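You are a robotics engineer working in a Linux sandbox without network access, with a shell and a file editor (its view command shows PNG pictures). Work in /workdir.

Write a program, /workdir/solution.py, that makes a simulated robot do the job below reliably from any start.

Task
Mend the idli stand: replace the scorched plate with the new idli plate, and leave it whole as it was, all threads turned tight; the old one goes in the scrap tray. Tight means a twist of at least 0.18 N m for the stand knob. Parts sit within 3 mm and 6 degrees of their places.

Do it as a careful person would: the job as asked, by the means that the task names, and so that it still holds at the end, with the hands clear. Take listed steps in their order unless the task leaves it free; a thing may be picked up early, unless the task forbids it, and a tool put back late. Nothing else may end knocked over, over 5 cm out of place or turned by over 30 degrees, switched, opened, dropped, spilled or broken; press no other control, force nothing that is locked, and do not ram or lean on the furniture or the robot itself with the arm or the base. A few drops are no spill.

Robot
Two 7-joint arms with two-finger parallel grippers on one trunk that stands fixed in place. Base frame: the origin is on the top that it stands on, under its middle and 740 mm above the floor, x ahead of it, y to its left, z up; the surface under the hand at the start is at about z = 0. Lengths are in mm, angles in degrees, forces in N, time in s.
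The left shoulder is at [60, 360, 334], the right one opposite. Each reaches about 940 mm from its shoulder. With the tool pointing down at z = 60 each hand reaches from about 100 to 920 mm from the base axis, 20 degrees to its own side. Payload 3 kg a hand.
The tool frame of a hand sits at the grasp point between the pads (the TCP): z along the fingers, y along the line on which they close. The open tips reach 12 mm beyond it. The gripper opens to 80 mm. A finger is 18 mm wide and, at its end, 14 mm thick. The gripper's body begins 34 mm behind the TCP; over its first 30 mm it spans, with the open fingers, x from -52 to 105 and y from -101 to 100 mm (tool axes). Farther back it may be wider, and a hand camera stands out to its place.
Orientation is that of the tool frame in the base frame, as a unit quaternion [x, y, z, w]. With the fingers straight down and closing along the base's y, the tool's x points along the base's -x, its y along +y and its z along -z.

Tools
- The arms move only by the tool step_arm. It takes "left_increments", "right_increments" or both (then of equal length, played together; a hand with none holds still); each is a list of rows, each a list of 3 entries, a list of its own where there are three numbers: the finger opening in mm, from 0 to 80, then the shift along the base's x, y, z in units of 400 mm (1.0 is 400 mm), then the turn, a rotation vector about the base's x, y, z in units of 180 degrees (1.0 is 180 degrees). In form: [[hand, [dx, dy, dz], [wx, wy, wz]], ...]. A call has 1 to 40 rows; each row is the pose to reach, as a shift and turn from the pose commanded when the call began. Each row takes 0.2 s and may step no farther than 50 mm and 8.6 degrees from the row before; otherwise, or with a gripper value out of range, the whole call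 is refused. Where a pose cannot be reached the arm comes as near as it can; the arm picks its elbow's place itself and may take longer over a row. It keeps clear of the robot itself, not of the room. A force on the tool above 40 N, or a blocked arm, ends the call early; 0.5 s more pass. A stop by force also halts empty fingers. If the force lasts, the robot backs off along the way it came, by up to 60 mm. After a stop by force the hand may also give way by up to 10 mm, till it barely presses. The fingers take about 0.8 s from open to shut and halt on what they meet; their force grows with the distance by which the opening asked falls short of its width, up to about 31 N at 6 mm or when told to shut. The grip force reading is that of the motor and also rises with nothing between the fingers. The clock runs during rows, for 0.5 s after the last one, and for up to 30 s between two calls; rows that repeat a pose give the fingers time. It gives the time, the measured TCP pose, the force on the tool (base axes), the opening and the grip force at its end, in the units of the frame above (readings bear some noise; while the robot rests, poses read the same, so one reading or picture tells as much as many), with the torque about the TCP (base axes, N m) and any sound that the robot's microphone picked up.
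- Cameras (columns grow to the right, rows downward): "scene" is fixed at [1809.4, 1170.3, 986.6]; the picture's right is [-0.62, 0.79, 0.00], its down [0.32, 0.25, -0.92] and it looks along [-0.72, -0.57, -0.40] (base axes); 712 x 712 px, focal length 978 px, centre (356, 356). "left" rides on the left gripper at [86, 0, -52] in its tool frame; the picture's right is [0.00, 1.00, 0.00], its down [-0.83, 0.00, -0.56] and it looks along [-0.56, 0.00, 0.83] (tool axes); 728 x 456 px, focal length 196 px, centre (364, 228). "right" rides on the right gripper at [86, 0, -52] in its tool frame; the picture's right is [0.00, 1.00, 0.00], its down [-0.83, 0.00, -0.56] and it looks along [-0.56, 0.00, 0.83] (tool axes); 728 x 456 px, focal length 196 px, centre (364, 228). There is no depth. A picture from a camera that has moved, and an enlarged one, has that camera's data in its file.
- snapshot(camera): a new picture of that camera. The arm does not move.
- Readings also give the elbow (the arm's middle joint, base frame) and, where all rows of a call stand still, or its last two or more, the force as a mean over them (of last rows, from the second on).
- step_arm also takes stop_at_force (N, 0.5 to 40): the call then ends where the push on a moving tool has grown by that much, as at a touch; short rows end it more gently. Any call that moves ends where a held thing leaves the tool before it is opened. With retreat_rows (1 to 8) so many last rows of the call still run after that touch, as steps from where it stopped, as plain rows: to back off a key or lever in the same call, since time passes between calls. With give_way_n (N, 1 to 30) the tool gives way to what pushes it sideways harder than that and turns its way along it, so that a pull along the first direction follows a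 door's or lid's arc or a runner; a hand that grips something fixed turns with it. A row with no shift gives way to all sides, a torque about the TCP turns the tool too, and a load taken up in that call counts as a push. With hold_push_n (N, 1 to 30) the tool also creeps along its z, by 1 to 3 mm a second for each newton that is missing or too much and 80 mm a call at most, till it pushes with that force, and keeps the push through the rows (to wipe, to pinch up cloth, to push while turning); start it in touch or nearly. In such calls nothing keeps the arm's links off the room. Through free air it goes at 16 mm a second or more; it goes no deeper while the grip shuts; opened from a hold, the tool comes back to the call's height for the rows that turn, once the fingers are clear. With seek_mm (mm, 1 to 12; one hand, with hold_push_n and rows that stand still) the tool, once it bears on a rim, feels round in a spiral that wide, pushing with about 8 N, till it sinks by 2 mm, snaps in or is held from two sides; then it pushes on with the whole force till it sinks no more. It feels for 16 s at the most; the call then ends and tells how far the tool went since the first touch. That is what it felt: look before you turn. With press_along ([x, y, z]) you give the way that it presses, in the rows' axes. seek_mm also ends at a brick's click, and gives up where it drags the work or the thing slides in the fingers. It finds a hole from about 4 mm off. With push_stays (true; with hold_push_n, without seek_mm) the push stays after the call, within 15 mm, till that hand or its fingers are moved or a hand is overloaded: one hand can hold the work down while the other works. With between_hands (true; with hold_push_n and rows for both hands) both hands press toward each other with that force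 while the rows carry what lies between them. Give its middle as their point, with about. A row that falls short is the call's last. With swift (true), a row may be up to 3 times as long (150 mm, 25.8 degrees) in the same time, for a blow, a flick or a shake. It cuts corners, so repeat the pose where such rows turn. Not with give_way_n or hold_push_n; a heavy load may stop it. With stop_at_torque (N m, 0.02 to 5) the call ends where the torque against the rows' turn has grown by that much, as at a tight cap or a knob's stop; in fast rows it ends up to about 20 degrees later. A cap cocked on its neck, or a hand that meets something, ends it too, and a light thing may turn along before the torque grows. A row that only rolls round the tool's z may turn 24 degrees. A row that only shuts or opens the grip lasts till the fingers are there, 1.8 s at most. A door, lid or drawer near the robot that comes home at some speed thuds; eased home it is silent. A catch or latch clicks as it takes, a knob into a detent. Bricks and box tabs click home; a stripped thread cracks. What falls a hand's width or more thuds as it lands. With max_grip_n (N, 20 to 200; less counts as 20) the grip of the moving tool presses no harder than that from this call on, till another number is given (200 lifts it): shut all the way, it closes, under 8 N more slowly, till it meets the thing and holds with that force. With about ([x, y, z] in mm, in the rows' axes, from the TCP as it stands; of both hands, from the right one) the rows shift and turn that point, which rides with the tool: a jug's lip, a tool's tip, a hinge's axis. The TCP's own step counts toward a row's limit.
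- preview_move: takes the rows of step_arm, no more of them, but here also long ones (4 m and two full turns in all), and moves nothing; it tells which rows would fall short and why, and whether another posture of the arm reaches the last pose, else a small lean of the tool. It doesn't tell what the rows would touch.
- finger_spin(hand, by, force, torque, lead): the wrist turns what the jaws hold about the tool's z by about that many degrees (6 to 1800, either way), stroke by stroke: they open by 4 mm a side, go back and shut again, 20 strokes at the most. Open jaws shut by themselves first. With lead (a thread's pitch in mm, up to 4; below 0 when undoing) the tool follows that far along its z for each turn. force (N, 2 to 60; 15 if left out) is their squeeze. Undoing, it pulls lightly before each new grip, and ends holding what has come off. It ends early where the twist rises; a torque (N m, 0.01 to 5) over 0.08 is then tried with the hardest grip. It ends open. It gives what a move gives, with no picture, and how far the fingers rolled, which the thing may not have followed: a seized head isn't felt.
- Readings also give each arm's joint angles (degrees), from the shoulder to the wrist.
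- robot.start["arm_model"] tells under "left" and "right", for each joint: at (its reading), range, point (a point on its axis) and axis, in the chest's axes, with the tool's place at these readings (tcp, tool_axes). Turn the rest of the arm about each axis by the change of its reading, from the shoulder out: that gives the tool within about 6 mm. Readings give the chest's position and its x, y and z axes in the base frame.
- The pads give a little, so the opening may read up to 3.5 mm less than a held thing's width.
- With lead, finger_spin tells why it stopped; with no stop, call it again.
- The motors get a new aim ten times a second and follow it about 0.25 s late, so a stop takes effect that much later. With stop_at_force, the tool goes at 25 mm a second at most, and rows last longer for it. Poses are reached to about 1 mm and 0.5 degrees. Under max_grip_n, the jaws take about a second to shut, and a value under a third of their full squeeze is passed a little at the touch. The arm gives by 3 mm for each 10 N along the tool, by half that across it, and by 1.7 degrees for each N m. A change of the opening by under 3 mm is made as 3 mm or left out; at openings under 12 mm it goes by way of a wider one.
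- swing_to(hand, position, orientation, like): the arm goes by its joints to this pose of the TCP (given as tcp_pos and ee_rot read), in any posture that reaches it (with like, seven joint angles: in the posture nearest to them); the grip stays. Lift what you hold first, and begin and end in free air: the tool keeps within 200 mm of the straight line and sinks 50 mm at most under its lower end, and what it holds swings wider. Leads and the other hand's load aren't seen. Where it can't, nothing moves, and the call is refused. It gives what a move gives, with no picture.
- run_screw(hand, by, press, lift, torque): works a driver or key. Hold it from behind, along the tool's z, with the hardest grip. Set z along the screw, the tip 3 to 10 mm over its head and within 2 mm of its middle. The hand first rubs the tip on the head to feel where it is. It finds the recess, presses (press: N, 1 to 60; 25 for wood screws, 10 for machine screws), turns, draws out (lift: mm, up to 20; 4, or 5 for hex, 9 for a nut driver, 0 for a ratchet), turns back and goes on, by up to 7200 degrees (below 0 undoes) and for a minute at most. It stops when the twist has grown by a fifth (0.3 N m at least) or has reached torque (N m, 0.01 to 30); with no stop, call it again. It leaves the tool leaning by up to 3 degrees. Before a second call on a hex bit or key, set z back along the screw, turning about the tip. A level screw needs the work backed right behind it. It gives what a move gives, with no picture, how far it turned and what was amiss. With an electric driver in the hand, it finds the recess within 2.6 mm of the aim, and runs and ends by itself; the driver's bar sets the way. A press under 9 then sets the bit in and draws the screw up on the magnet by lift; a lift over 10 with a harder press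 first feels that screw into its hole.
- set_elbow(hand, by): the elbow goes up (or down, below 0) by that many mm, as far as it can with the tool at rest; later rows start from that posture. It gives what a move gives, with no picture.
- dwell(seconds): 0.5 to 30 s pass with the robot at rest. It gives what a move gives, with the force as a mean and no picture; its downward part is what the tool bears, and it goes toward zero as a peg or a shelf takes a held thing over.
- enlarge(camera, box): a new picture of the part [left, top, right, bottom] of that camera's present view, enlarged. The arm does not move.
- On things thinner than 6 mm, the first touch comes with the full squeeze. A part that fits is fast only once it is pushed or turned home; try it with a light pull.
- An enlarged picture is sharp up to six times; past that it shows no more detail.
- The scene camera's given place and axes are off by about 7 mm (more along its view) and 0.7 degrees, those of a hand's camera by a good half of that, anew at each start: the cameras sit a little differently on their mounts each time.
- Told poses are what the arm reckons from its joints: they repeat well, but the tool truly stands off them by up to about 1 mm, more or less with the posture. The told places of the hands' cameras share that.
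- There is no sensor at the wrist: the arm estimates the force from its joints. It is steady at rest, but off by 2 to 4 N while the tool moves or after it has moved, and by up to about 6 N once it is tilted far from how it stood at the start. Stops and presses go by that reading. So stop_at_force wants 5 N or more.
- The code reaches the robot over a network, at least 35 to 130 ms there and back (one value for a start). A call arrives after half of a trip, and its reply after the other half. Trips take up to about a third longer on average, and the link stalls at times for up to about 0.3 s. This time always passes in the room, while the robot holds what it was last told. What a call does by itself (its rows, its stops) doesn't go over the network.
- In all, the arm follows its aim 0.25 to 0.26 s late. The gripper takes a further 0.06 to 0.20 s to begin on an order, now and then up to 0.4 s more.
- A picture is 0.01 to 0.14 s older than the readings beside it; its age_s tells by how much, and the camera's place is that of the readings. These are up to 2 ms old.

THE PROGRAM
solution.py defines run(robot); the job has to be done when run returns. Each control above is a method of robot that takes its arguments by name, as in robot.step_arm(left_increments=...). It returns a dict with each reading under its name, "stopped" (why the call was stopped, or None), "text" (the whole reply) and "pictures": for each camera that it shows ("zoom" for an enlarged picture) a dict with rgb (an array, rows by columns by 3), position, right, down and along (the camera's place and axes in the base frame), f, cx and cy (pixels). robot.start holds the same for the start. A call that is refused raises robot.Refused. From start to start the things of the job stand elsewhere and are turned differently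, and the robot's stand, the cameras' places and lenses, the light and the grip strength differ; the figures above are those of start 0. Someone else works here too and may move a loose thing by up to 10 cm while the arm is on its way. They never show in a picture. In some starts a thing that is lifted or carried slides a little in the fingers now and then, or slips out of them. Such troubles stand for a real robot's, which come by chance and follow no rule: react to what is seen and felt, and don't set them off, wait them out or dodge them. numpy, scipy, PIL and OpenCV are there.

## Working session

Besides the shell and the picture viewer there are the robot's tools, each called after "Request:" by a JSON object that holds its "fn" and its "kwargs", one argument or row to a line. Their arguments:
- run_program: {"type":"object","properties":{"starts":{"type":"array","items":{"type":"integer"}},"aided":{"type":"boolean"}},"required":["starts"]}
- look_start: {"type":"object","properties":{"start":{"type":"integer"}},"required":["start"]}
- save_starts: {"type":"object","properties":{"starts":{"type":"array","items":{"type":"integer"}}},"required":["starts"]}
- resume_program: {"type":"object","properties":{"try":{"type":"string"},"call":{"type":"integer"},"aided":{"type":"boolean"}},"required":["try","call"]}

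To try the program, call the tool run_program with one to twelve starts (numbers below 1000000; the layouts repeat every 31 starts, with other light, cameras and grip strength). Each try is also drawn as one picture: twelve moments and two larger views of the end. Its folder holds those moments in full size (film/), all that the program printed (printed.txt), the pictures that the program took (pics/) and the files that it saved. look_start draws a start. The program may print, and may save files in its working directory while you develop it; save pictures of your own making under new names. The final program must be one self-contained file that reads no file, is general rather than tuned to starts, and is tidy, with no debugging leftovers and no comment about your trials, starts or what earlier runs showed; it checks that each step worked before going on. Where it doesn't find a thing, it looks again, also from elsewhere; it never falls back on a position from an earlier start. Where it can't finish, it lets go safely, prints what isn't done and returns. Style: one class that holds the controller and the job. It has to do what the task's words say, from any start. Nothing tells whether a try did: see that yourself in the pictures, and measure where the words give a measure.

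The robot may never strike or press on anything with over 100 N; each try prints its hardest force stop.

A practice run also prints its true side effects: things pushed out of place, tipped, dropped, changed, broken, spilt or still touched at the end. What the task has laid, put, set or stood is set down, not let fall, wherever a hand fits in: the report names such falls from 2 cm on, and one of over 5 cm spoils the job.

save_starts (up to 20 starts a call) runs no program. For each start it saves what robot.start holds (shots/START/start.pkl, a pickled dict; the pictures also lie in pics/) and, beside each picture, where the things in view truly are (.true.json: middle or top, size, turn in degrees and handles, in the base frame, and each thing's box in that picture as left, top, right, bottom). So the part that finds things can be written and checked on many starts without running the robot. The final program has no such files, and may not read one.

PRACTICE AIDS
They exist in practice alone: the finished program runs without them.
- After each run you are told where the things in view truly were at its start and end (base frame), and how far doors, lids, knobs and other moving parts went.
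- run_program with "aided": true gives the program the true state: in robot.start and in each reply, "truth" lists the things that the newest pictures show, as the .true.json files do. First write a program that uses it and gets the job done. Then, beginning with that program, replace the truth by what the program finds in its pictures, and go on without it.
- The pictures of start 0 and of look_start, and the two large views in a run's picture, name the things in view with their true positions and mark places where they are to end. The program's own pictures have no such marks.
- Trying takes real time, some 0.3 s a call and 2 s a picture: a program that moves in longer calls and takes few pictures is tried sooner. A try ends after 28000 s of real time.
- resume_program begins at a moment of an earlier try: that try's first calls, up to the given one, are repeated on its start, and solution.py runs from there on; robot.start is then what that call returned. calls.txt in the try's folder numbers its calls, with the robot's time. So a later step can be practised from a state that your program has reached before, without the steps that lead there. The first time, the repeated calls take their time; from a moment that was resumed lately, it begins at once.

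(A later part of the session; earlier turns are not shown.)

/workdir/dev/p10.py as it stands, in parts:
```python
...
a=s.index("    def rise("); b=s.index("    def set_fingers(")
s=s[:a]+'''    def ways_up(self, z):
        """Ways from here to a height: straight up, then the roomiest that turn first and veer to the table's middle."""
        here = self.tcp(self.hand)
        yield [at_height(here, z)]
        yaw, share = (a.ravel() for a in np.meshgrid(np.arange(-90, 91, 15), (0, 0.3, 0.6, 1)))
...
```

Request:
{"fn": "run_program", "kwargs": {
  "starts": [0,3,5,8,10,12,14,16,18,23,24,27],
  "aided": true
}}

```text
start 0: the program ran to its end; ended at 989 s after 694 calls; force stops 0; side effects: none; picture: runs/076_start0/film.png
truly, at the start (base frame, mm): idli stand foot middle [372.0, -166.0, 82.0], turned 34.0 degrees; idli plate middle [221.0, -155.0, 21.0], turned 91.0 degrees; idli plate middle [372.0, -165.0, 69.0], turned 94.0 degrees; idli plate middle [371.0, -165.0, 99.0], turned 34.0 degrees; idli plate middle [371.0, -165.0, 129.0], turned 94.0 degrees; stand knob middle [372.0, -166.0, 163.0], turned 34.0 degrees; scorched plate middle [372.0, -166.0, 39.0], turned 34.0 degrees; scrap top [196.0, 125.0, 4.0], turned 11.0 degrees
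truly, at the end (base frame, mm): idli stand foot middle [372.0, -168.0, 82.0], turned 46.0 degrees; idli plate middle [221.0, -155.0, 21.0], turned 91.0 degrees; idli plate middle [340.0, 411.0, 21.0], turned -134.0 degrees; idli plate middle [401.0, 240.0, 21.0], turned 105.0 degrees; idli plate middle [321.0, -370.0, 21.0], turned 105.0 degrees; stand knob middle [421.0, 31.0, 13.0], turned 121.0 degrees; scorched plate middle [196.0, 130.0, 25.0], turned 90.0 degrees; scrap top [198.0, 130.0, 4.0], turned 13.0 degrees; scrap tray middle [198.0, 130.0, 14.0], turned 13.0 degrees
all trials done

start 3: the program ran to its end; ended at 837 s after 611 calls; force stops 0; side effects: none; picture: runs/076_start3/film.png
truly, at the start (base frame, mm): idli stand foot middle [369.0, 232.0, 82.0], turned -36.0 degrees; idli plate middle [245.0, 368.0, 21.0], turned -78.0 degrees; idli plate middle [369.0, 232.0, 69.0], turned 24.0 degrees; idli plate middle [368.0, 232.0, 99.0], turned -36.0 degrees; idli plate middle [369.0, 232.0, 129.0], turned 24.0 degrees; stand knob middle [369.0, 232.0, 163.0], turned -36.0 degrees; scorched plate middle [369.0, 232.0, 39.0], turned -36.0 degrees; scrap top [270.0, -13.0, 4.0], turned -89.0 degrees; idli stand leaflet middle [660.0, 242.0, 133.0], turned -85.0 degrees; scrap tray middle [270.0, -13.0, 14.0], turned -89.0 degrees
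truly, at the end (base frame, mm): idli stand foot middle [368.0, 232.0, 82.0], turned -27.0 degrees; idli plate middle [245.0, 368.0, 21.0], turned -78.0 degrees; idli plate middle [489.0, -110.0, 21.0], turned 31.0 degrees; idli plate middle [251.0, 570.0, 21.0], turned 2.0 degrees; idli plate middle [401.0, 460.0, 21.0], turned 33.0 degrees; stand knob middle [471.0, 30.0, 13.0], turned 54.0 degrees; scorched plate middle [298.0, 6.0, 29.0], turned -15.0 degrees; scrap top [271.0, -12.0, 4.0], turned -89.0 degrees; idli stand leaflet middle [660.0, 242.0, 133.0], turned -85.0 degrees; scrap tray middle [271.0, -12.0, 14.0], turned -89.0 degrees
shift: the scrap tray has been moved
shift: the scrap tray has been moved
shift: the scrap tray has been moved
shift: the scrap tray has been moved
shift: the scrap tray has been moved
shift: the scrap tray has been moved
shift: the scrap tray has been moved
shift: the scrap tray has been moved
shift: the scrap tray has been moved
shift: the scrap tray has been moved
shift: the scrap tray has been moved
shift: the scrap tray has been moved
shift: the scrap tray has been moved
shift: the scrap tray has been moved
shift: the scrap tray has been moved
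too many troubles

start 5: the program ran to its end; ended at 1060 s after 750 calls; force stops 0; side effects: scorched plate was let fall 5 cm into its place; picture: runs/076_start5/film.png
truly, at the start (base frame, mm): idli stand foot middle [236.0, 135.0, 82.0], turned -109.0 degrees; idli plate middle [337.0, 285.0, 21.0], turned -91.0 degrees; idli plate middle [237.0, 135.0, 69.0], turned -49.0 degrees; idli plate middle [237.0, 135.0, 99.0], turned -109.0 degrees; idli plate middle [237.0, 135.0, 129.0], turned -49.0 degrees; stand knob middle [236.0, 135.0, 163.0], turned -109.0 degrees; scorched plate middle [236.0, 135.0, 39.0], turned -109.0 degrees; idli stand leaflet middle [649.0, 159.0, 133.0], turned -97.0 degrees; scrap tray middle [273.0, -131.0, 14.0], turned -82.0 degrees
truly, at the end (base frame, mm): idli stand foot middle [237.0, 135.0, 82.0], turned -102.0 degrees; idli plate middle [337.0, 285.0, 21.0], turned -91.0 degrees; idli plate middle [221.0, 550.0, 21.0], turned -30.0 degrees; idli plate middle [510.0, -170.0, 21.0], turned -101.0 degrees; idli plate middle [380.0, 460.0, 21.0], turned -46.0 degrees; stand knob middle [409.0, 19.0, 13.0], turned -21.0 degrees; scorched plate middle [287.0, -141.0, 25.0], turned -93.0 degrees; scrap top [285.0, -138.0, 4.0], turned -83.0 degrees; scrap tray middle [285.0, -138.0, 14.0], turned -83.0 degrees
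unstack: something is under what the left hand is setting down
shift: the right hand stopped in row 5 (right hand): the held thing left the tool; the commanded pose is now the measured one
all trials done

start 8: the program ran to its end; ended at 931 s after 709 calls; force stops 0; side effects: none; picture: runs/076_start8/film.png
truly, at the start (base frame, mm): idli stand foot middle [359.0, 176.0, 82.0], turned 21.0 degrees; idli plate middle [242.0, 323.0, 21.0], turned -115.0 degrees; idli plate middle [360.0, 177.0, 69.0], turned 86.0 degrees; idli plate middle [360.0, 177.0, 99.0], turned 27.0 degrees; idli plate middle [359.0, 177.0, 129.0], turned 87.0 degrees; stand knob middle [359.0, 176.0, 163.0], turned 14.0 degrees; scorched plate middle [359.0, 177.0, 39.0], turned 33.0 degrees; scrap top [298.0, -146.0, 4.0], turned -106.0 degrees; idli stand leaflet middle [653.0, 180.0, 133.0], turned -87.0 degrees; scrap tray middle [298.0, -146.0, 14.0], turned -106.0 degrees
truly, at the end (base frame, mm): idli stand foot middle [362.0, 179.0, 82.0], turned 29.0 degrees; idli plate middle [242.0, 323.0, 21.0], turned -115.0 degrees; idli plate middle [460.0, 581.0, 21.0], turned -179.0 degrees; idli plate middle [279.0, 551.0, 21.0], turned 73.0 degrees; idli plate middle [399.0, 410.0, 21.0], turned 97.0 degrees; stand knob middle [469.0, 11.0, 13.0], turned 102.0 degrees; scorched plate middle [321.0, -151.0, 30.0], turned 31.0 degrees; scrap top [290.0, -146.0, 4.0], turned -108.0 degrees; idli stand leaflet middle [653.0, 180.0, 133.0], turned -87.0 degrees
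unstack: something is under what the left hand is setting down
shift: the scrap tray has been moved
shift: the scrap tray has been moved
shift: the scrap tray has been moved
shift: the scrap tray has been moved
shift: the scrap tray has been moved
shift: the scrap tray has been moved
shift: the scrap tray has been moved
shift: the scrap tray has been moved
shift: the scrap tray has been moved
shift: the scrap tray has been moved
shift: the scrap tray has been moved
shift: the scrap tray has been moved
shift: the scrap tray has been moved
shift: the scrap tray has been moved
too many troubles

start 10: the program ran to its end; ended at 1346 s after 880 calls; force stops 0; side effects: none; picture: runs/076_start10/film.png
truly, at the start (base frame, mm): idli stand foot middle [270.0, 24.0, 82.0], turned -108.0 degrees; idli plate middle [414.0, 283.0, 21.0], turned -101.0 degrees; idli plate middle [270.0, 24.0, 69.0], turned -48.0 degrees; idli plate middle [271.0, 25.0, 99.0], turned -108.0 degrees; idli plate middle [271.0, 24.0, 129.0], turned -48.0 degrees; stand knob middle [270.0, 24.0, 163.0], turned -108.0 degrees; scorched plate middle [270.0, 24.0, 39.0], turned -108.0 degrees; scrap top [259.0, -218.0, 4.0], turned -103.0 degrees; idli stand leaflet middle [655.0, -40.0, 133.0], turned -84.0 degrees
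truly, at the end (base frame, mm): idli stand foot middle [272.0, 25.0, 82.0], turned -104.0 degrees; idli plate middle [414.0, 283.0, 21.0], turned -101.0 degrees; idli plate middle [520.0, 430.0, 21.0], turned -44.0 degrees; idli plate middle [330.0, 450.0, 21.0], turned -74.0 degrees; idli plate middle [480.0, -311.0, 21.0], turned -43.0 degrees; stand knob middle [459.0, -70.0, 13.0], turned -27.0 degrees; scorched plate middle [244.0, -258.0, 30.0], turned -105.0 degrees; scrap top [259.0, -226.0, 4.0], turned -105.0 degrees; idli stand leaflet middle [655.0, -40.0, 133.0], turned -84.0 degrees
unstack: something is under what the left hand is setting down
shift: the scrap tray has been moved
shift: the scrap tray has been moved
shift: the scrap tray has been moved
shift: the scrap tray has been moved
shift: the scrap tray has been moved
shift: the scrap tray has been moved
shift: the scrap tray has been moved
shift: the scrap tray has been moved
shift: the scrap tray has been moved
shift: the scrap tray has been moved
shift: the scrap tray has been moved
shift: the scrap tray has been moved
shift: the scrap tray has been moved
shift: the scrap tray has been moved
too many troubles

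start 12: the program ran to its end; ended at 1176 s after 885 calls; force stops 0; side effects: none; picture: runs/076_start12/film.png
truly, at the start (base frame, mm): idli stand foot middle [394.0, 87.0, 82.0], turned -44.0 degrees; idli plate middle [359.0, 315.0, 21.0], turned -98.0 degrees; idli plate middle [394.0, 87.0, 69.0], turned 16.0 degrees; idli plate middle [394.0, 87.0, 99.0], turned -44.0 degrees; idli plate middle [395.0, 88.0, 129.0], turned 16.0 degrees; stand knob middle [394.0, 87.0, 163.0], turned -44.0 degrees; scorched plate middle [394.0, 87.0, 39.0], turned -44.0 degrees; scrap top [386.0, -179.0, 4.0], turned -88.0 degrees; idli stand leaflet middle [648.0, 62.0, 133.0], turned -98.0 degrees; scrap tray middle [386.0, -179.0, 14.0], turned -88.0 degrees
truly, at the end (base frame, mm): idli stand foot middle [393.0, 89.0, 82.0], turned -33.0 degrees; idli plate middle [359.0, 315.0, 21.0], turned -98.0 degrees; idli plate middle [391.0, 499.0, 21.0], turned 27.0 degrees; idli plate middle [200.0, 171.0, 21.0], turned -2.0 degrees; idli plate middle [210.0, -11.0, 21.0], turned 27.0 degrees; stand knob middle [489.0, 380.0, 13.0], turned 45.0 degrees; scorched plate middle [396.0, -161.0, 29.0], turned -44.0 degrees; scrap top [389.0, -186.0, 4.0], turned -90.0 degrees; idli stand leaflet middle [648.0, 62.0, 133.0], turned -98.0 degrees
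shift: the scrap tray has been moved
shift: something is under what the left hand is setting down
shift: the scrap tray has been moved
shift: the scrap tray has been moved
shift: the scrap tray has been moved
shift: the scrap tray has been moved
shift: the scrap tray has been moved
shift: the scrap tray has been moved
shift: the scrap tray has been moved
shift: the scrap tray has been moved
shift: the scrap tray has been moved
shift: the scrap tray has been moved
shift: the scrap tray has been moved
shift: the scrap tray has been moved
shift: the scrap tray has been moved
too many troubles

start 14: the program ran to its end; ended at 818 s after 617 calls; force stops 0; side effects: none; picture: runs/076_start14/film.png
truly, at the start (base frame, mm): idli stand foot middle [327.0, 170.0, 82.0], turned -68.0 degrees; idli plate middle [243.0, 323.0, 21.0], turned -89.0 degrees; idli plate middle [327.0, 170.0, 69.0], turned -8.0 degrees; idli plate middle [327.0, 170.0, 99.0], turned -68.0 degrees; idli plate middle [327.0, 170.0, 129.0], turned -8.0 degrees; stand knob middle [327.0, 170.0, 163.0], turned -68.0 degrees; scorched plate middle [327.0, 170.0, 39.0], turned -68.0 degrees; scrap top [330.0, -95.0, 4.0], turned -95.0 degrees; idli stand leaflet middle [608.0, -22.0, 133.0], turned -75.0 degrees; scrap tray middle [330.0, -95.0, 14.0], turned -95.0 degrees
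truly, at the end (base frame, mm): idli stand foot middle [329.0, 170.0, 82.0], turned -59.0 degrees; idli plate middle [243.0, 323.0, 21.0], turned -89.0 degrees; idli plate middle [119.0, 160.0, 21.0], turned 1.0 degrees; idli plate middle [250.0, 620.0, 21.0], turned 30.0 degrees; idli plate middle [350.0, 469.0, 21.0], turned 91.0 degrees; stand knob middle [430.0, 340.0, 13.0], turned 18.0 degrees; scorched plate middle [357.0, -95.0, 30.0], turned -61.0 degrees; scrap top [330.0, -95.0, 4.0], turned -95.0 degrees; idli stand leaflet middle [608.0, -22.0, 133.0], turned -75.0 degrees; scrap tray middle [330.0, -95.0, 14.0], turned -95.0 degrees
shift: the scrap tray has been moved
shift: the scrap tray has been moved
shift: the scrap tray has been moved
shift: the scrap tray has been moved
shift: the scrap tray has been moved
shift: the scrap tray has been moved
shift: the scrap tray has been moved
shift: the scrap tray has been moved
shift: the scrap tray has been moved
shift: the scrap tray has been moved
shift: the scrap tray has been moved
shift: the scrap tray has been moved
shift: the scrap tray has been moved
shift: the scrap tray has been moved
shift: the scrap tray has been moved
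too many troubles

start 16: the program ran to its end; ended at 1059 s after 803 calls; force stops 0; side effects: none; picture: runs/076_start16/film.png
truly, at the start (base frame, mm): idli stand foot middle [329.0, 85.0, 82.0], turned -77.0 degrees; idli plate middle [230.0, 220.0, 21.0], turned -83.0 degrees; idli plate middle [329.0, 85.0, 69.0], turned -17.0 degrees; idli plate middle [329.0, 86.0, 99.0], turned -77.0 degrees; idli plate middle [329.0, 86.0, 129.0], turned -17.0 degrees; stand knob middle [329.0, 85.0, 163.0], turned -77.0 degrees; scorched plate middle [329.0, 85.0, 39.0], turned -77.0 degrees; scrap top [353.0, -223.0, 4.0], turned -56.0 degrees; idli stand leaflet middle [575.0, 177.0, 133.0], turned -99.0 degrees; scrap tray middle [353.0, -223.0, 14.0], turned -56.0 degrees
truly, at the end (base frame, mm): idli stand foot middle [329.0, 85.0, 82.0], turned -74.0 degrees; idli plate middle [230.0, 220.0, 21.0], turned -83.0 degrees; idli plate middle [551.0, -360.0, 21.0], turned -14.0 degrees; idli plate middle [180.0, -60.0, 21.0], turned -14.0 degrees; idli plate middle [330.0, 499.0, 21.0], turned 77.0 degrees; stand knob middle [379.0, 330.0, 13.0], turned 13.0 degrees; scorched plate middle [317.0, -240.0, 31.0], turned -105.0 degrees; scrap top [346.0, -224.0, 4.0], turned -57.0 degrees; idli stand leaflet middle [575.0, 177.0, 133.0], turned -99.0 degrees
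shift: something is under what the right hand is setting down
shift: the scrap tray has been moved
shift: the scrap tray has been moved
shift: the scrap tray has been moved
shift: the scrap tray has been moved
shift: the scrap tray has been moved
shift: the scrap tray has been moved
shift: the scrap tray has been moved
shift: the scrap tray has been moved
shift: the scrap tray has been moved
shift: the scrap tray has been moved
shift: the scrap tray has been moved
shift: the scrap tray has been moved
shift: the scrap tray has been moved
shift: the scrap tray has been moved
too many troubles

start 18: the program ran to its end; ended at 1092 s after 794 calls; force stops 0; side effects: none; picture: runs/076_start18/film.png
truly, at the start (base frame, mm): idli stand foot middle [226.0, -209.0, 82.0], turned 76.0 degrees; idli plate middle [272.0, -361.0, 21.0], turned 71.0 degrees; idli plate middle [226.0, -209.0, 69.0], turned 136.0 degrees; idli plate middle [226.0, -209.0, 99.0], turned 76.0 degrees; idli plate middle [225.0, -209.0, 129.0], turned 136.0 degrees; stand knob middle [226.0, -209.0, 163.0], turned 76.0 degrees; scorched plate middle [226.0, -209.0, 39.0], turned 76.0 degrees; scrap top [299.0, 118.0, 4.0], turned 71.0 degrees; scrap tray middle [299.0, 118.0, 14.0], turned 71.0 degrees
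truly, at the end (base frame, mm): idli stand foot middle [225.0, -210.0, 82.0], turned 79.0 degrees; idli plate middle [272.0, -361.0, 21.0], turned 71.0 degrees; idli plate middle [260.0, -561.0, 21.0], turned 107.0 degrees; idli plate middle [430.0, -471.0, 21.0], turned 77.0 degrees; idli plate middle [430.0, -251.0, 21.0], turned 79.0 degrees; stand knob middle [350.0, -90.0, 13.0], turned 168.0 degrees; scorched plate middle [300.0, 146.0, 30.0], turned 90.0 degrees; scrap top [300.0, 118.0, 4.0], turned 71.0 degrees; scrap tray middle [300.0, 118.0, 14.0], turned 71.0 degrees
unstack: something is under what the right hand is setting down
shift: something is under what the left hand is setting down
shift: the scrap tray has been moved
shift: the scrap tray has been moved
shift: the scrap tray has been moved
shift: the scrap tray has been moved
shift: the scrap tray has been moved
shift: the scrap tray has been moved
shift: the scrap tray has been moved
shift: the scrap tray has been moved
shift: the scrap tray has been moved
shift: the scrap tray has been moved
shift: the scrap tray has been moved
shift: the scrap tray has been moved
shift: the scrap tray has been moved
too many troubles

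start 23: the program ran to its end; ended at 868 s after 717 calls; force stops 0; side effects: none; picture: runs/076_start23/film.png
truly, at the start (base frame, mm): idli stand foot middle [363.0, 197.0, 82.0], turned -41.0 degrees; idli plate middle [292.0, 335.0, 21.0], turned -70.0 degrees; idli plate middle [363.0, 197.0, 69.0], turned 19.0 degrees; idli plate middle [363.0, 197.0, 99.0], turned -41.0 degrees; idli plate middle [363.0, 197.0, 129.0], turned 19.0 degrees; stand knob middle [363.0, 197.0, 163.0], turned -41.0 degrees; scorched plate middle [363.0, 197.0, 39.0], turned -41.0 degrees; scrap top [377.0, -65.0, 4.0], turned -107.0 degrees; idli stand leaflet middle [666.0, 215.0, 133.0], turned -95.0 degrees; scrap tray middle [377.0, -65.0, 14.0], turned -107.0 degrees
truly, at the end (base frame, mm): idli stand foot middle [365.0, 199.0, 82.0], turned -31.0 degrees; idli plate middle [292.0, 335.0, 21.0], turned -70.0 degrees; idli plate middle [431.0, 649.0, 21.0], turned 29.0 degrees; idli plate middle [271.0, 549.0, 21.0], turned -5.0 degrees; idli plate middle [439.0, 469.0, 21.0], turned 21.0 degrees; stand knob middle [240.0, 80.0, 13.0], turned 49.0 degrees; scorched plate middle [485.0, -99.0, 43.0], turned -35.0 degrees; scrap top [377.0, -65.0, 4.0], turned -107.0 degrees; scrap tray middle [377.0, -65.0, 14.0], turned -107.0 degrees; idli stand leaflet middle [666.0, 215.0, 133.0], turned -95.0 degrees
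unstack: something is under what the left hand is setting down
shift: the left hand fell short of its goal
shift: the left hand fell short of its goal
shift: the left hand fell short of its goal
shift: the left hand fell short of its goal
shift: the left hand fell short of its goal
shift: the left hand fell short of its goal
shift: the left hand fell short of its goal
shift: the left hand fell short of its goal
recover: the left hand fell short of its goal
shift: the left hand fell short of its goal
recover: the left hand fell short of its goal
shift: the left hand fell short of its goal
shift: the left hand fell short of its goal
shift: the left hand fell short of its goal
too many troubles

start 24: the program ran to its end; ended at 992 s after 730 calls; force stops 0; side effects: none; picture: runs/076_start24/film.png
truly, at the start (base frame, mm): idli stand foot middle [361.0, 207.0, 82.0], turned -49.0 degrees; idli plate middle [301.0, 394.0, 21.0], turned -80.0 degrees; idli plate middle [361.0, 207.0, 69.0], turned 11.0 degrees; idli plate middle [361.0, 208.0, 99.0], turned -49.0 degrees; idli plate middle [361.0, 208.0, 129.0], turned 11.0 degrees; stand knob middle [361.0, 207.0, 163.0], turned -49.0 degrees; scorched plate middle [361.0, 207.0, 39.0], turned -49.0 degrees; idli stand leaflet middle [617.0, 180.0, 133.0], turned -81.0 degrees; scrap tray middle [208.0, -83.0, 14.0], turned -69.0 degrees
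truly, at the end (base frame, mm): idli stand foot middle [363.0, 210.0, 82.0], turned -40.0 degrees; idli plate middle [301.0, 394.0, 21.0], turned -80.0 degrees; idli plate middle [319.0, 580.0, 21.0], turned 82.0 degrees; idli plate middle [159.0, 160.0, 21.0], turned -10.0 degrees; idli plate middle [440.0, -129.0, 21.0], turned -9.0 degrees; stand knob middle [410.0, 20.0, 13.0], turned 40.0 degrees; scorched plate middle [217.0, -78.0, 25.0], turned -14.0 degrees; scrap top [217.0, -79.0, 4.0], turned -69.0 degrees; scrap tray middle [217.0, -79.0, 14.0], turned -69.0 degrees
unstack: something is under what the left hand is setting down
shift: something is under what the left hand is setting down
shift: something is under what the left hand is setting down
all trials done

start 27: the program ran to its end; ended at 965 s after 708 calls; force stops 0; side effects: none; picture: runs/076_start27/film.png
truly, at the start (base frame, mm): idli stand foot middle [225.0, 187.0, 82.0], turned -98.0 degrees; idli plate middle [315.0, 406.0, 21.0], turned -75.0 degrees; idli plate middle [225.0, 187.0, 69.0], turned -38.0 degrees; idli plate middle [225.0, 187.0, 99.0], turned -98.0 degrees; idli plate middle [226.0, 187.0, 129.0], turned -38.0 degrees; stand knob middle [225.0, 187.0, 163.0], turned -98.0 degrees; scorched plate middle [225.0, 187.0, 39.0], turned -98.0 degrees; scrap top [268.0, -116.0, 4.0], turned -95.0 degrees; idli stand leaflet middle [632.0, 131.0, 133.0], turned -103.0 degrees; scrap tray middle [268.0, -116.0, 14.0], turned -95.0 degrees
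truly, at the end (base frame, mm): idli stand foot middle [226.0, 188.0, 82.0], turned -96.0 degrees; idli plate middle [315.0, 406.0, 21.0], turned -75.0 degrees; idli plate middle [280.0, 592.0, 21.0], turned -6.0 degrees; idli plate middle [430.0, 260.0, 21.0], turned 24.0 degrees; idli plate middle [451.0, 531.0, 21.0], turned -31.0 degrees; stand knob middle [379.0, 51.0, 13.0], turned -10.0 degrees; scorched plate middle [244.0, -82.0, 33.0], turned -104.0 degrees; scrap top [268.0, -117.0, 4.0], turned -95.0 degrees; idli stand leaflet middle [632.0, 131.0, 133.0], turned -103.0 degrees
shift: the scrap tray has been moved
shift: the scrap tray has been moved
shift: the scrap tray has been moved
shift: the scrap tray has been moved
shift: the scrap tray has been moved
shift: the scrap tray has been moved
shift: the scrap tray has been moved
shift: the scrap tray has been moved
shift: the scrap tray has been moved
shift: the scrap tray has been moved
shift: the scrap tray has been moved
shift: the scrap tray has been moved
shift: the scrap tray has been moved
shift: the scrap tray has been moved
shift: the scrap tray has been moved
too many troubles
```

```bash
cd /workdir && for n in 3 14 27 23; do echo "=== $n"; grep -v "TRUTH \|twist\|see_knob" runs/076_start$n/log.txt | awk '/INJECT/{f=1} f' | head -42 | cut -c1-230; done
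```

```text
=== 3
 340  569.1 . INJECT 33 [27. 19.]
 341  569.1 . see_held l -> <-31.2 0.0 38.1 y-55.5 t137.8> q0.74 <367.6 232.3 170.0 y3.2 t0.2>
 344  574.3 . see_held l -> <-30.9 -0.2 38.2 y-55.8 t137.8> q0.75 <297.3 5.1 171.1 y2.8 t0.3>
 346  582.0 . STOP step_arm left [298.9, 3.4, 60.0] F [1.6, 0.6, -0.1] M [0.09, 0.0, 0.15] w 20.1 stopped in row 5 (left hand): the force on the tool changed by as much as was asked; the commanded pose now li {}
 347  583.6 . STOP step_arm left [298.4, 3.3, 59.8] F [0.1, 0.4, -0.8] M [-0.01, -0.09, 0.02] w 20.2 stopped in row 3 (left hand): the force on the tool changed by as much as was asked; the commanded pose now li {}
 352  589.7 . see_lying l scorched plate 25 -> <300.3 5.8 8.4 y15.2 t6.7> q0.98
 353  589.7 > inspect
 358  595.2 . see_stand l -> 0 <367.9 231.0 0.0 y-0.0 t0.0> False q1.00
 362  599.3 . see_lying l scorched plate 110 -> <300.2 5.3 9.1 y15.2 t7.0> q0.92
 364  599.3 > shift scorched plate
 368  605.2 . set_out l -> (<295.2 4.1 50.7 y-60.0 t138.0>,<271.5 -13.7 43.0 y-60.0 t138.0>) [ 58  14   3 117   0  91   1]
 373  609.4 . search_tray l -> <272.7 -14.3 4.0 y-0.0 t0.0>
 373  609.4 . ! shift RuntimeError('the scrap tray has been moved') at ['shift', 'choose_place'] <400.7 125.1 379.9 y0.1 t146.2> 80.1
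 373  609.4 > recover
 380  615.4 . see_stand l -> 0 <368.1 231.1 0.0 y-0.0 t0.0> False q1.00
 381  615.4 > shift scorched plate
 385  621.4 . set_out l -> (<295.2 4.1 50.7 y-60.0 t138.0>,<272.7 -14.3 43.0 y-60.0 t138.0>) [ 56  14   5 116   0  91   1]
 390  625.6 . search_tray l -> <272.7 -13.8 4.0 y-0.0 t0.0>
 390  625.6 . ! shift RuntimeError('the scrap tray has been moved') at ['shift', 'choose_place'] <400.7 124.9 380.0 y0.3 t145.9> 80.1
 390  625.6 > recover
 397  631.6 . see_stand l -> 0 <368.0 231.3 0.0 y-0.0 t0.0> False q1.00
 398  631.6 > shift scorched plate
 402  637.1 . set_out l -> (<295.2 4.1 50.7 y-60.0 t138.0>,<272.7 -13.8 43.0 y-60.0 t138.0>) [ 55  14   6 116  -1  91   2]
 407  641.3 . search_tray l -> <271.4 -14.1 4.0 y-0.0 t0.0>
 407  641.3 . ! shift RuntimeError('the scrap tray has been moved') at ['shift', 'choose_place'] <400.3 125.2 380.0 y0.3 t145.8> 80.1
 407  641.3 > recover
 414  647.3 . see_stand l -> 0 <368.2 231.2 0.0 y-0.0 t0.0> False q0.94
 415  647.3 > shift scorched plate
 419  652.8 . set_out l -> (<295.2 4.1 50.7 y-60.0 t138.0>,<271.4 -14.1 43.0 y-60.0 t138.0>) [ 57  14   4 117   0  91   1]
 424  657.1 . search_tray l -> <271.5 -14.6 4.0 y-0.0 t0.0>
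 424  657.1 . ! shift RuntimeError('the scrap tray has been moved') at ['shift', 'choose_place'] <399.9 125.7 379.9 y0.4 t145.9> 80.1
 424  657.1 > recover
 431  663.0 . see_stand l -> 0 <368.3 231.1 0.0 y-0.0 t0.0> False q0.96
 432  663.0 > shift scorched plate
 436  668.5 . set_out l -> (<295.2 4.1 50.7 y-60.0 t138.0>,<271.5 -14.6 43.0 y-60.0 t138.0>) [ 56  14   5 116  -1  92   1]
 441  672.8 . search_tray l -> <272.9 -14.4 4.0 y-0.0 t0.0>
 441  672.8 . ! shift RuntimeError('the scrap tray has been moved') at ['shift', 'choose_place'] <400.4 125.6 379.9 y0.4 t145.8> 80.1
 441  672.8 > recover
 448  678.7 . see_stand l -> 0 <368.3 231.4 0.0 y-0.0 t0.0> False q1.00
 449  678.7 > shift scorched plate
 453  684.4 . set_out l -> (<295.2 4.1 50.7 y-60.0 t138.0>,<272.9 -14.4 43.0 y-60.0 t138.0>) [ 56  14   5 116  -1  91   1]
 458  688.9 . search_tray l -> <271.6 -14.4 4.0 y-0.0 t0.0>
=== 14
 346  561.5 . INJECT 27 [27. -0.]
 347  561.5 . see_held l -> <-31.0 0.9 37.3 y-71.1 t137.7> q0.74 <329.4 170.1 171.5 y-29.1 t0.2>
 350  566.8 . see_held l -> <-31.1 0.9 37.2 y-71.1 t137.9> q0.75 <357.3 -95.6 171.5 y-29.4 t0.1>
 352  574.5 . STOP step_arm left [356.2, -97.3, 61.0] F [0.0, 1.9, 0.2] M [-0.42, 0.14, 0.0] w 20.1 stopped in row 4 (left hand): the force on the tool changed by as much as was asked; the commanded pose now li {}
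 353  575.9 . STOP step_arm left [356.0, -97.8, 60.9] F [-0.8, 0.5, -0.3] M [-0.22, -0.15, -0.15] w 20.1 stopped in row 3 (left hand): the force on the tool changed by as much as was asked; the commanded pose now li {}
 358  581.9 . see_lying l scorched plate 25 -> <359.8 -96.8 8.8 y-30.6 t7.7> q0.96
 359  581.9 > inspect
 364  587.6 . see_stand l -> 0 <329.4 170.1 0.0 y-0.0 t0.0> False q1.00
 368  591.5 . see_lying l scorched plate 110 -> <359.8 -96.9 9.1 y-30.6 t8.0> q0.89
 370  591.5 > shift scorched plate
 374  596.5 . set_out l -> (<354.8 -93.8 50.6 y-60.0 t138.0>,<330.8 -94.9 43.0 y-60.0 t138.0>) [ 58  31   2  91  -1 100   0]
 379  600.9 . search_tray l -> <330.9 -93.3 4.0 y-0.0 t0.0>
 379  600.9 . ! shift RuntimeError('the scrap tray has been moved') at ['shift', 'choose_place'] <400.0 125.3 380.7 y0.4 t146.0> 80.0
 379  600.9 > recover
 386  606.4 . see_stand l -> 0 <329.7 170.2 0.0 y-0.0 t0.0> False q1.00
 387  606.4 > shift scorched plate
 391  612.0 . set_out l -> (<354.8 -93.8 50.6 y-60.0 t138.0>,<330.9 -93.3 43.0 y-60.0 t138.0>) [ 59  30   0  91  -1 100   0]
 396  616.5 . search_tray l -> <331.3 -93.8 4.0 y-0.0 t0.0>
 396  616.5 . ! shift RuntimeError('the scrap tray has been moved') at ['shift', 'choose_place'] <400.1 125.2 380.0 y-0.2 t146.0> 80.0
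 396  616.5 > recover
 403  622.0 . see_stand l -> 0 <329.6 169.9 0.0 y-0.0 t0.0> False q1.00
 404  622.0 > shift scorched plate
 408  627.6 . set_out l -> (<354.8 -93.8 50.6 y-60.0 t138.0>,<331.3 -93.8 43.0 y-60.0 t138.0>) [ 58  30   2  91  -1 100   0]
 413  632.0 . search_tray l -> <330.9 -93.5 4.0 y-0.0 t0.0>
 413  632.0 . ! shift RuntimeError('the scrap tray has been moved') at ['shift', 'choose_place'] <400.1 125.3 380.2 y0.4 t146.1> 80.0
 413  632.0 > recover
 420  637.5 . see_stand l -> 0 <329.7 169.9 0.0 y-0.0 t0.0> False q1.00
 421  637.5 > shift scorched plate
 425  643.1 . set_out l -> (<354.8 -93.8 50.6 y-60.0 t138.0>,<330.9 -93.5 43.0 y-60.0 t138.0>) [ 59  30   1  91  -1 100   0]
 430  647.5 . search_tray l -> <330.9 -93.8 4.0 y-0.0 t0.0>
 430  647.5 . ! shift RuntimeError('the scrap tray has been moved') at ['shift', 'choose_place'] <399.8 124.9 380.1 y0.4 t146.0> 80.0
 430  647.5 > recover
 437  653.0 . see_stand l -> 0 <329.5 169.8 0.0 y-0.0 t0.0> False q0.99
 438  653.0 > shift scorched plate
 442  658.6 . set_out l -> (<354.8 -93.8 50.6 y-60.0 t138.0>,<330.9 -93.8 43.0 y-60.0 t138.0>) [ 58  30   2  91  -1 100   0]
 447  663.0 . search_tray l -> <330.6 -93.5 4.0 y-0.0 t0.0>
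 447  663.0 . ! shift RuntimeError('the scrap tray has been moved') at ['shift', 'choose_place'] <399.9 125.0 380.4 y0.2 t146.2> 80.0
 447  663.0 > recover
 454  668.6 . see_stand l -> 0 <329.6 170.1 0.0 y-0.0 t0.0> False q0.99
 455  668.6 > shift scorched plate
 459  674.2 . set_out l -> (<354.8 -93.8 50.6 y-60.0 t138.0>,<330.6 -93.5 43.0 y-60.0 t138.0>) [ 58  30   2  91  -1 100   0]
 464  678.5 . search_tray l -> <330.9 -93.5 4.0 y-0.0 t0.0>
=== 27
 345  580.5 . INJECT 60 [ 44. -41.]
 346  580.5 . see_held l -> <-30.9 -0.2 37.5 y-121.2 t137.8> q0.64 <225.7 186.6 171.7 y54.0 t0.1>
 349  586.6 . see_held l -> <-30.7 -0.2 37.5 y-121.1 t137.9> q0.63 <312.7 -157.6 171.8 y54.0 t0.1>
 351  594.4 . STOP step_arm left [314.6, -160.3, 63.8] F [-1.6, -2.0, -2.9] M [-0.02, -0.09, -0.14] w 20.7 stopped in row 4 (left hand): the force on the tool changed by as much as was asked; the commanded pose now li {}
 352  595.8 . STOP step_arm left [314.3, -160.3, 63.8] F [-1.4, -1.0, -1.2] M [0.0, -0.1, -0.08] w 20.7 stopped in row 3 (left hand): the force on the tool changed by as much as was asked; the commanded pose now li {}
 357  601.8 . see_lying l scorched plate 25 -> <315.5 -158.4 14.4 y53.2 t11.7> q0.95
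 358  601.8 > inspect
 363  609.2 . see_stand l -> 0 <226.5 186.8 0.0 y-0.0 t0.0> False q1.00
 367  614.2 . see_lying l scorched plate 110 -> <315.5 -158.5 14.8 y53.2 t11.8> q0.83
 369  614.2 > shift scorched plate
 373  620.1 . set_out l -> (<309.3 -152.5 55.9 y-60.0 t138.0>,<269.8 -117.0 43.0 y-60.0 t138.0>) [62 29  3 94  2 99  5]
 377  622.4 . see_lying l scorched plate 110 -> <315.5 -158.5 14.3 y53.2 t11.8> q0.80
 380  625.3 . see_lying l scorched plate 20 -> <315.5 -158.4 14.5 y53.2 t11.7> q0.94
 388  634.9 . close_on l scorched plate (18,24) -> None <311.1 -154.7 52.2 y-59.3 t149.0> 21.0 34.3
 392  640.1 . see_held l -> <-24.4 -0.5 29.6 y-119.3 t137.9> q0.62 <315.8 -159.1 182.2 y52.9 t0.3>
 395  643.0 . see_held l -> <-24.1 -0.5 29.6 y-119.4 t137.9> q0.62 <269.5 -117.6 181.3 y52.8 t0.2>
 397  651.2 . STOP step_arm left [270.9, -119.1, 41.9] F [-2.0, -3.5, -4.0] M [0.34, -0.04, -0.15] w 21.0 stopped in row 7 (left hand): the force on the tool changed by as much as was asked; the commanded pose now li {}
 402  658.0 . see_lying l scorched plate 25 -> <269.7 -117.9 3.7 y52.3 t0.1> q0.93
 403  658.0 > inspect
 408  664.6 . see_stand l -> 0 <226.8 186.8 0.0 y-0.0 t0.0> False q0.99
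 412  668.7 . see_lying l scorched plate 110 -> <269.7 -117.8 4.2 y52.3 t0.3> q0.84
 414  668.7 > shift scorched plate
 418  673.8 . set_out l -> (<269.8 -117.7 46.2 y-60.0 t138.0>,<270.4 -117.5 43.0 y-60.0 t138.0>) [61 29  4 94  2 99  5]
 422  675.8 . see_lying l scorched plate 110 -> <269.7 -117.6 4.4 y52.4 t0.0> q0.87
 425  678.8 . see_lying l scorched plate 20 -> <269.6 -117.9 3.8 y52.3 t0.1> q0.91
 433  688.3 . close_on l scorched plate (18,24) -> None <271.0 -119.3 41.9 y-60.0 t138.0> 21.0 36.5
 436  693.5 . INJECT 42 [-25.  34.]
 437  693.5 . see_held l -> <-24.0 -0.7 30.0 y-118.8 t138.1> q0.61 <269.1 -117.2 181.9 y52.3 t0.0>
 440  696.0 . see_held l -> <-23.9 -0.2 29.9 y-118.8 t138.1> q0.62 <244.8 -84.4 181.2 y52.3 t0.0>
 442  704.3 . STOP step_arm left [246.3, -86.3, 53.6] F [-2.3, -0.7, -3.8] M [-0.06, -0.19, -0.26] w 20.2 stopped in row 4 (left hand): the force on the tool changed by as much as was asked; the commanded pose now li {}
 443  705.8 . STOP step_arm left [246.2, -86.4, 51.1] F [-1.1, -0.5, -2.6] M [-0.15, -0.03, -0.2] w 20.2 stopped in row 3 (left hand): the force on the tool changed by as much as was asked; the commanded pose now li {}
 444  707.0 . STOP step_arm left [246.1, -86.3, 51.5] F [-1.1, -1.7, -1.0] M [-0.22, -0.26, -0.1] w 20.2 stopped in row 3 (left hand): the force on the tool changed by as much as was asked; the commanded pose now li {}
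 449  713.0 . see_lying l scorched plate 25 -> <242.1 -80.5 12.3 y45.9 t8.2> q0.93
 450  713.0 > inspect
 455  719.2 . see_stand l -> 0 <226.6 186.8 0.0 y-0.0 t0.0> False q0.99
 459  723.0 . see_lying l scorched plate 110 -> <242.3 -80.5 12.0 y45.9 t8.0> q0.82
 461  723.0 > shift scorched plate
 465  728.5 . set_out l -> (<245.8 -85.1 53.6 y-60.0 t138.0>,<269.2 -118.3 43.0 y-60.0 t138.0>) [62 29  4 93  2 99  6]
 470  732.9 . search_tray l -> <268.2 -115.6 4.0 y-0.0 t0.0>
 470  732.9 . ! shift RuntimeError('the scrap tray has been moved') at ['shift', 'choose_place'] <400.0 125.2 379.3 y-0.0 t145.9> 79.5
 470  732.9 > recover
 477  738.9 . see_stand l -> 0 <226.8 186.9 0.0 y-0.0 t0.0> False q0.98
=== 23
 349  565.0 . INJECT 100 [ 96. -28.]
 350  565.0 . see_held l -> <-30.7 0.7 38.0 y-51.6 t138.2> q0.60 <365.6 200.1 171.7 y-0.4 t0.6>
 353  570.6 . see_held l -> <-30.9 0.6 37.9 y-51.6 t138.2> q0.66 <474.3 -92.6 170.5 y-0.3 t0.3>
 354  570.6 . STOP step_arm left [475.6, -95.8, 73.2] F [-0.1, -0.8, -0.3] M [-0.12, -0.12, -0.14] w 21.2 stopped in row 24 (left hand): the force on the tool changed by as much as was asked; the commanded pose now l {}
 355  578.2 . STOP step_arm left [474.4, -95.7, 73.1] F [0.5, -1.4, -0.4] M [0.11, 0.0, -0.11] w 21.2 stopped in row 1 (left hand): the force on the tool changed by as much as was asked; the commanded pose now li {}
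 356  579.3 . STOP step_arm left [474.4, -95.7, 73.1] F [0.4, -1.1, 0.1] M [0.06, -0.02, -0.12] w 21.2 stopped in row 3 (left hand): the force on the tool changed by as much as was asked; the commanded pose now li {}
 356  580.5 . ! unstack RuntimeError('something is under what the left hand is setting down') at ['unstack', 'lay', 'lay_plate', 'set_down'] <474.4 -95.7 73.1 y-60.0 t138.3> 21.2
 356  580.5 > recover
 357  580.5 . STOP step_arm left [474.8, -95.8, 72.6] F [0.4, -1.1, -1.4] M [0.1, -0.05, -0.09] w 21.2 stopped in row 2 (left hand): the force on the tool changed by as much as was asked; the commanded pose now li {}
 358  581.6 . STOP step_arm left [474.9, -95.0, 72.5] F [0.5, -1.9, 0.7] M [0.01, -0.08, -0.15] w 21.2 stopped in row 3 (left hand): the force on the tool changed by as much as was asked; the commanded pose now li {}
 363  587.3 . PREVIEW left hand would fall short: row 1 (row 1: the arm is stretched; short by 37.0 mm and 0.0 degrees; no clear posture reaches the last pose from here; it does with the tool turned by [-10.0, -24.0, -14.0] degree
 370  596.9 . see_stand l -> 0 <365.8 199.1 0.0 y-0.0 t0.0> False q0.93
 370  596.9 . > search_plate
 376  605.1 > inspect
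 379  610.9 . see_stand l -> 0 <365.5 199.2 0.0 y-0.0 t0.0> False q0.99
 383  615.2 . see_lying l scorched plate 110 -> <476.5 -98.2 25.0 y-2.4 t23.6> q0.62
 385  615.2 > shift scorched plate
 389  620.6 . set_out l -> (<493.3 -99.0 63.5 y-60.0 t138.0>,<376.5 -65.1 43.0 y-60.0 t138.0>) [ 52  31   3  91  -5 100  -4]
 393  623.3 . see_lying l scorched plate 110 -> <476.7 -98.0 25.2 y-2.4 t23.6> q0.67
 394  623.3 . EXTRA {'left hand out of reach, approached as far as the arm can': 'row 2 (row 2: the arm is stretched; short by 6.0 mm and 1.0 degrees)'}
 394  624.7 . ! shift RuntimeError('the left hand fell short of its goal') at ['shift', 'fetch_from_table', 'move'] <493.2 -99.0 191.8 y-59.6 t134.4> 80.0
 394  624.7 > recover
 399  628.2 . PREVIEW left hand would fall short: row 1 (row 1: the arm is stretched; short by 161.0 mm and 0.0 degrees; no clear posture reaches the last pose from here; it does with the tool turned by [-12.0, -24.0, -13.0] degre
 400  628.2 . PREVIEW left hand would fall short: row 3 (row 3: the arm is stretched; short by 11.0 mm and 0.0 degrees; no clear posture reaches the last pose from here; it does with the tool turned by [-2.0, -21.0, -21.0] degrees
 407  636.4 . see_stand l -> 0 <365.6 199.1 0.0 y-0.0 t0.0> False q0.93
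 408  636.4 > shift scorched plate
 412  641.9 . set_out l -> (<493.5 -98.7 63.7 y-60.0 t138.0>,<376.9 -65.0 43.0 y-60.0 t138.0>) [ 53  31   2  91  -4 100  -4]
 416  644.6 . see_lying l scorched plate 110 -> <476.9 -98.2 24.4 y-2.2 t23.5> q0.60
 417  644.6 . EXTRA {'left hand out of reach, approached as far as the arm can': 'row 2 (row 2: the arm is stretched; short by 5.0 mm and 1.0 degrees)'}
 417  646.1 . ! shift RuntimeError('the left hand fell short of its goal') at ['shift', 'fetch_from_table', 'move'] <492.7 -98.9 190.4 y-60.1 t134.2> 80.0
 417  646.1 > recover
 420  646.9 . EXTRA {'left hand out of reach, approached as far as the arm can': 'row 2 (row 2: the arm is stretched; short by 8.0 mm and 0.0 degrees)'}
 422  649.0 . PREVIEW left hand would fall short: row 1 (row 1: the arm is stretched; short by 158.0 mm and 0.0 degrees; no clear posture reaches the last pose from here; it does with the tool turned by [-12.0, -24.0, -13.0] degre
 429  659.0 . see_stand l -> 0 <365.7 199.4 0.0 y-0.0 t0.0> False q0.91
 430  659.0 > shift scorched plate
 434  664.5 . set_out l -> (<493.7 -98.7 62.9 y-60.0 t138.0>,<376.5 -65.2 43.0 y-60.0 t138.0>) [ 52  31   3  91  -5 100  -3]
 438  667.2 . see_lying l scorched plate 110 -> <476.9 -98.2 25.4 y-2.5 t23.6> q0.64
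 439  667.2 . EXTRA {'left hand out of reach, approached as far as the arm can': 'row 2 (row 2: the arm is stretched; short by 7.0 mm and 2.0 degrees)'}
 439  668.6 . ! shift RuntimeError('the left hand fell short of its goal') at ['shift', 'fetch_from_table', 'move'] <493.9 -98.5 193.1 y-59.8 t134.6> 80.0
 439  668.6 > recover
 441  669.3 . PREVIEW left hand would fall short: row 1 (row 1: the arm is stretched; short by 9.0 mm and 0.0 degrees; no clear posture reaches the last pose from here; it does with the tool turned by [-12.0, -24.0, -13.0] degrees
 447  673.7 . PREVIEW left hand would fall short: row 1 (row 1: the arm is stretched; short by 161.0 mm and 0.0 degrees; no clear posture reaches the last pose from here; it does with the tool turned by [-12.0, -24.0, -13.0] degre
```

```bash
cd /workdir && python3 - <<'E'
import cv2, glob, numpy as np, os
tiles=[]
for n in (3,8,10,12,14,16,18,27):
    fs=[f for f in sorted(glob.glob('runs/076_start%d/pics/*.png'%n),key=lambda f:int(os.path.basename(f).split('_')[0])) if 'zoom' not in f]
    for f in fs[-4:-1]:
        im=cv2.imread(f); r=cv2.resize(im,(546,342),interpolation=cv2.INTER_AREA)
        cv2.putText(r,'%d '%n+os.path.basename(f),(5,18),0,0.55,(0,255,0),2); tiles.append(r)
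cv2.imwrite('/tmp/a.png',np.vstack([np.hstack(tiles[i:i+3]) for i in range(0,12,3)]))
cv2.imwrite('/tmp/b.png',np.vstack([np.hstack(tiles[i:i+3]) for i in range(12,24,3)]))
E
```

```text
(no output)
```

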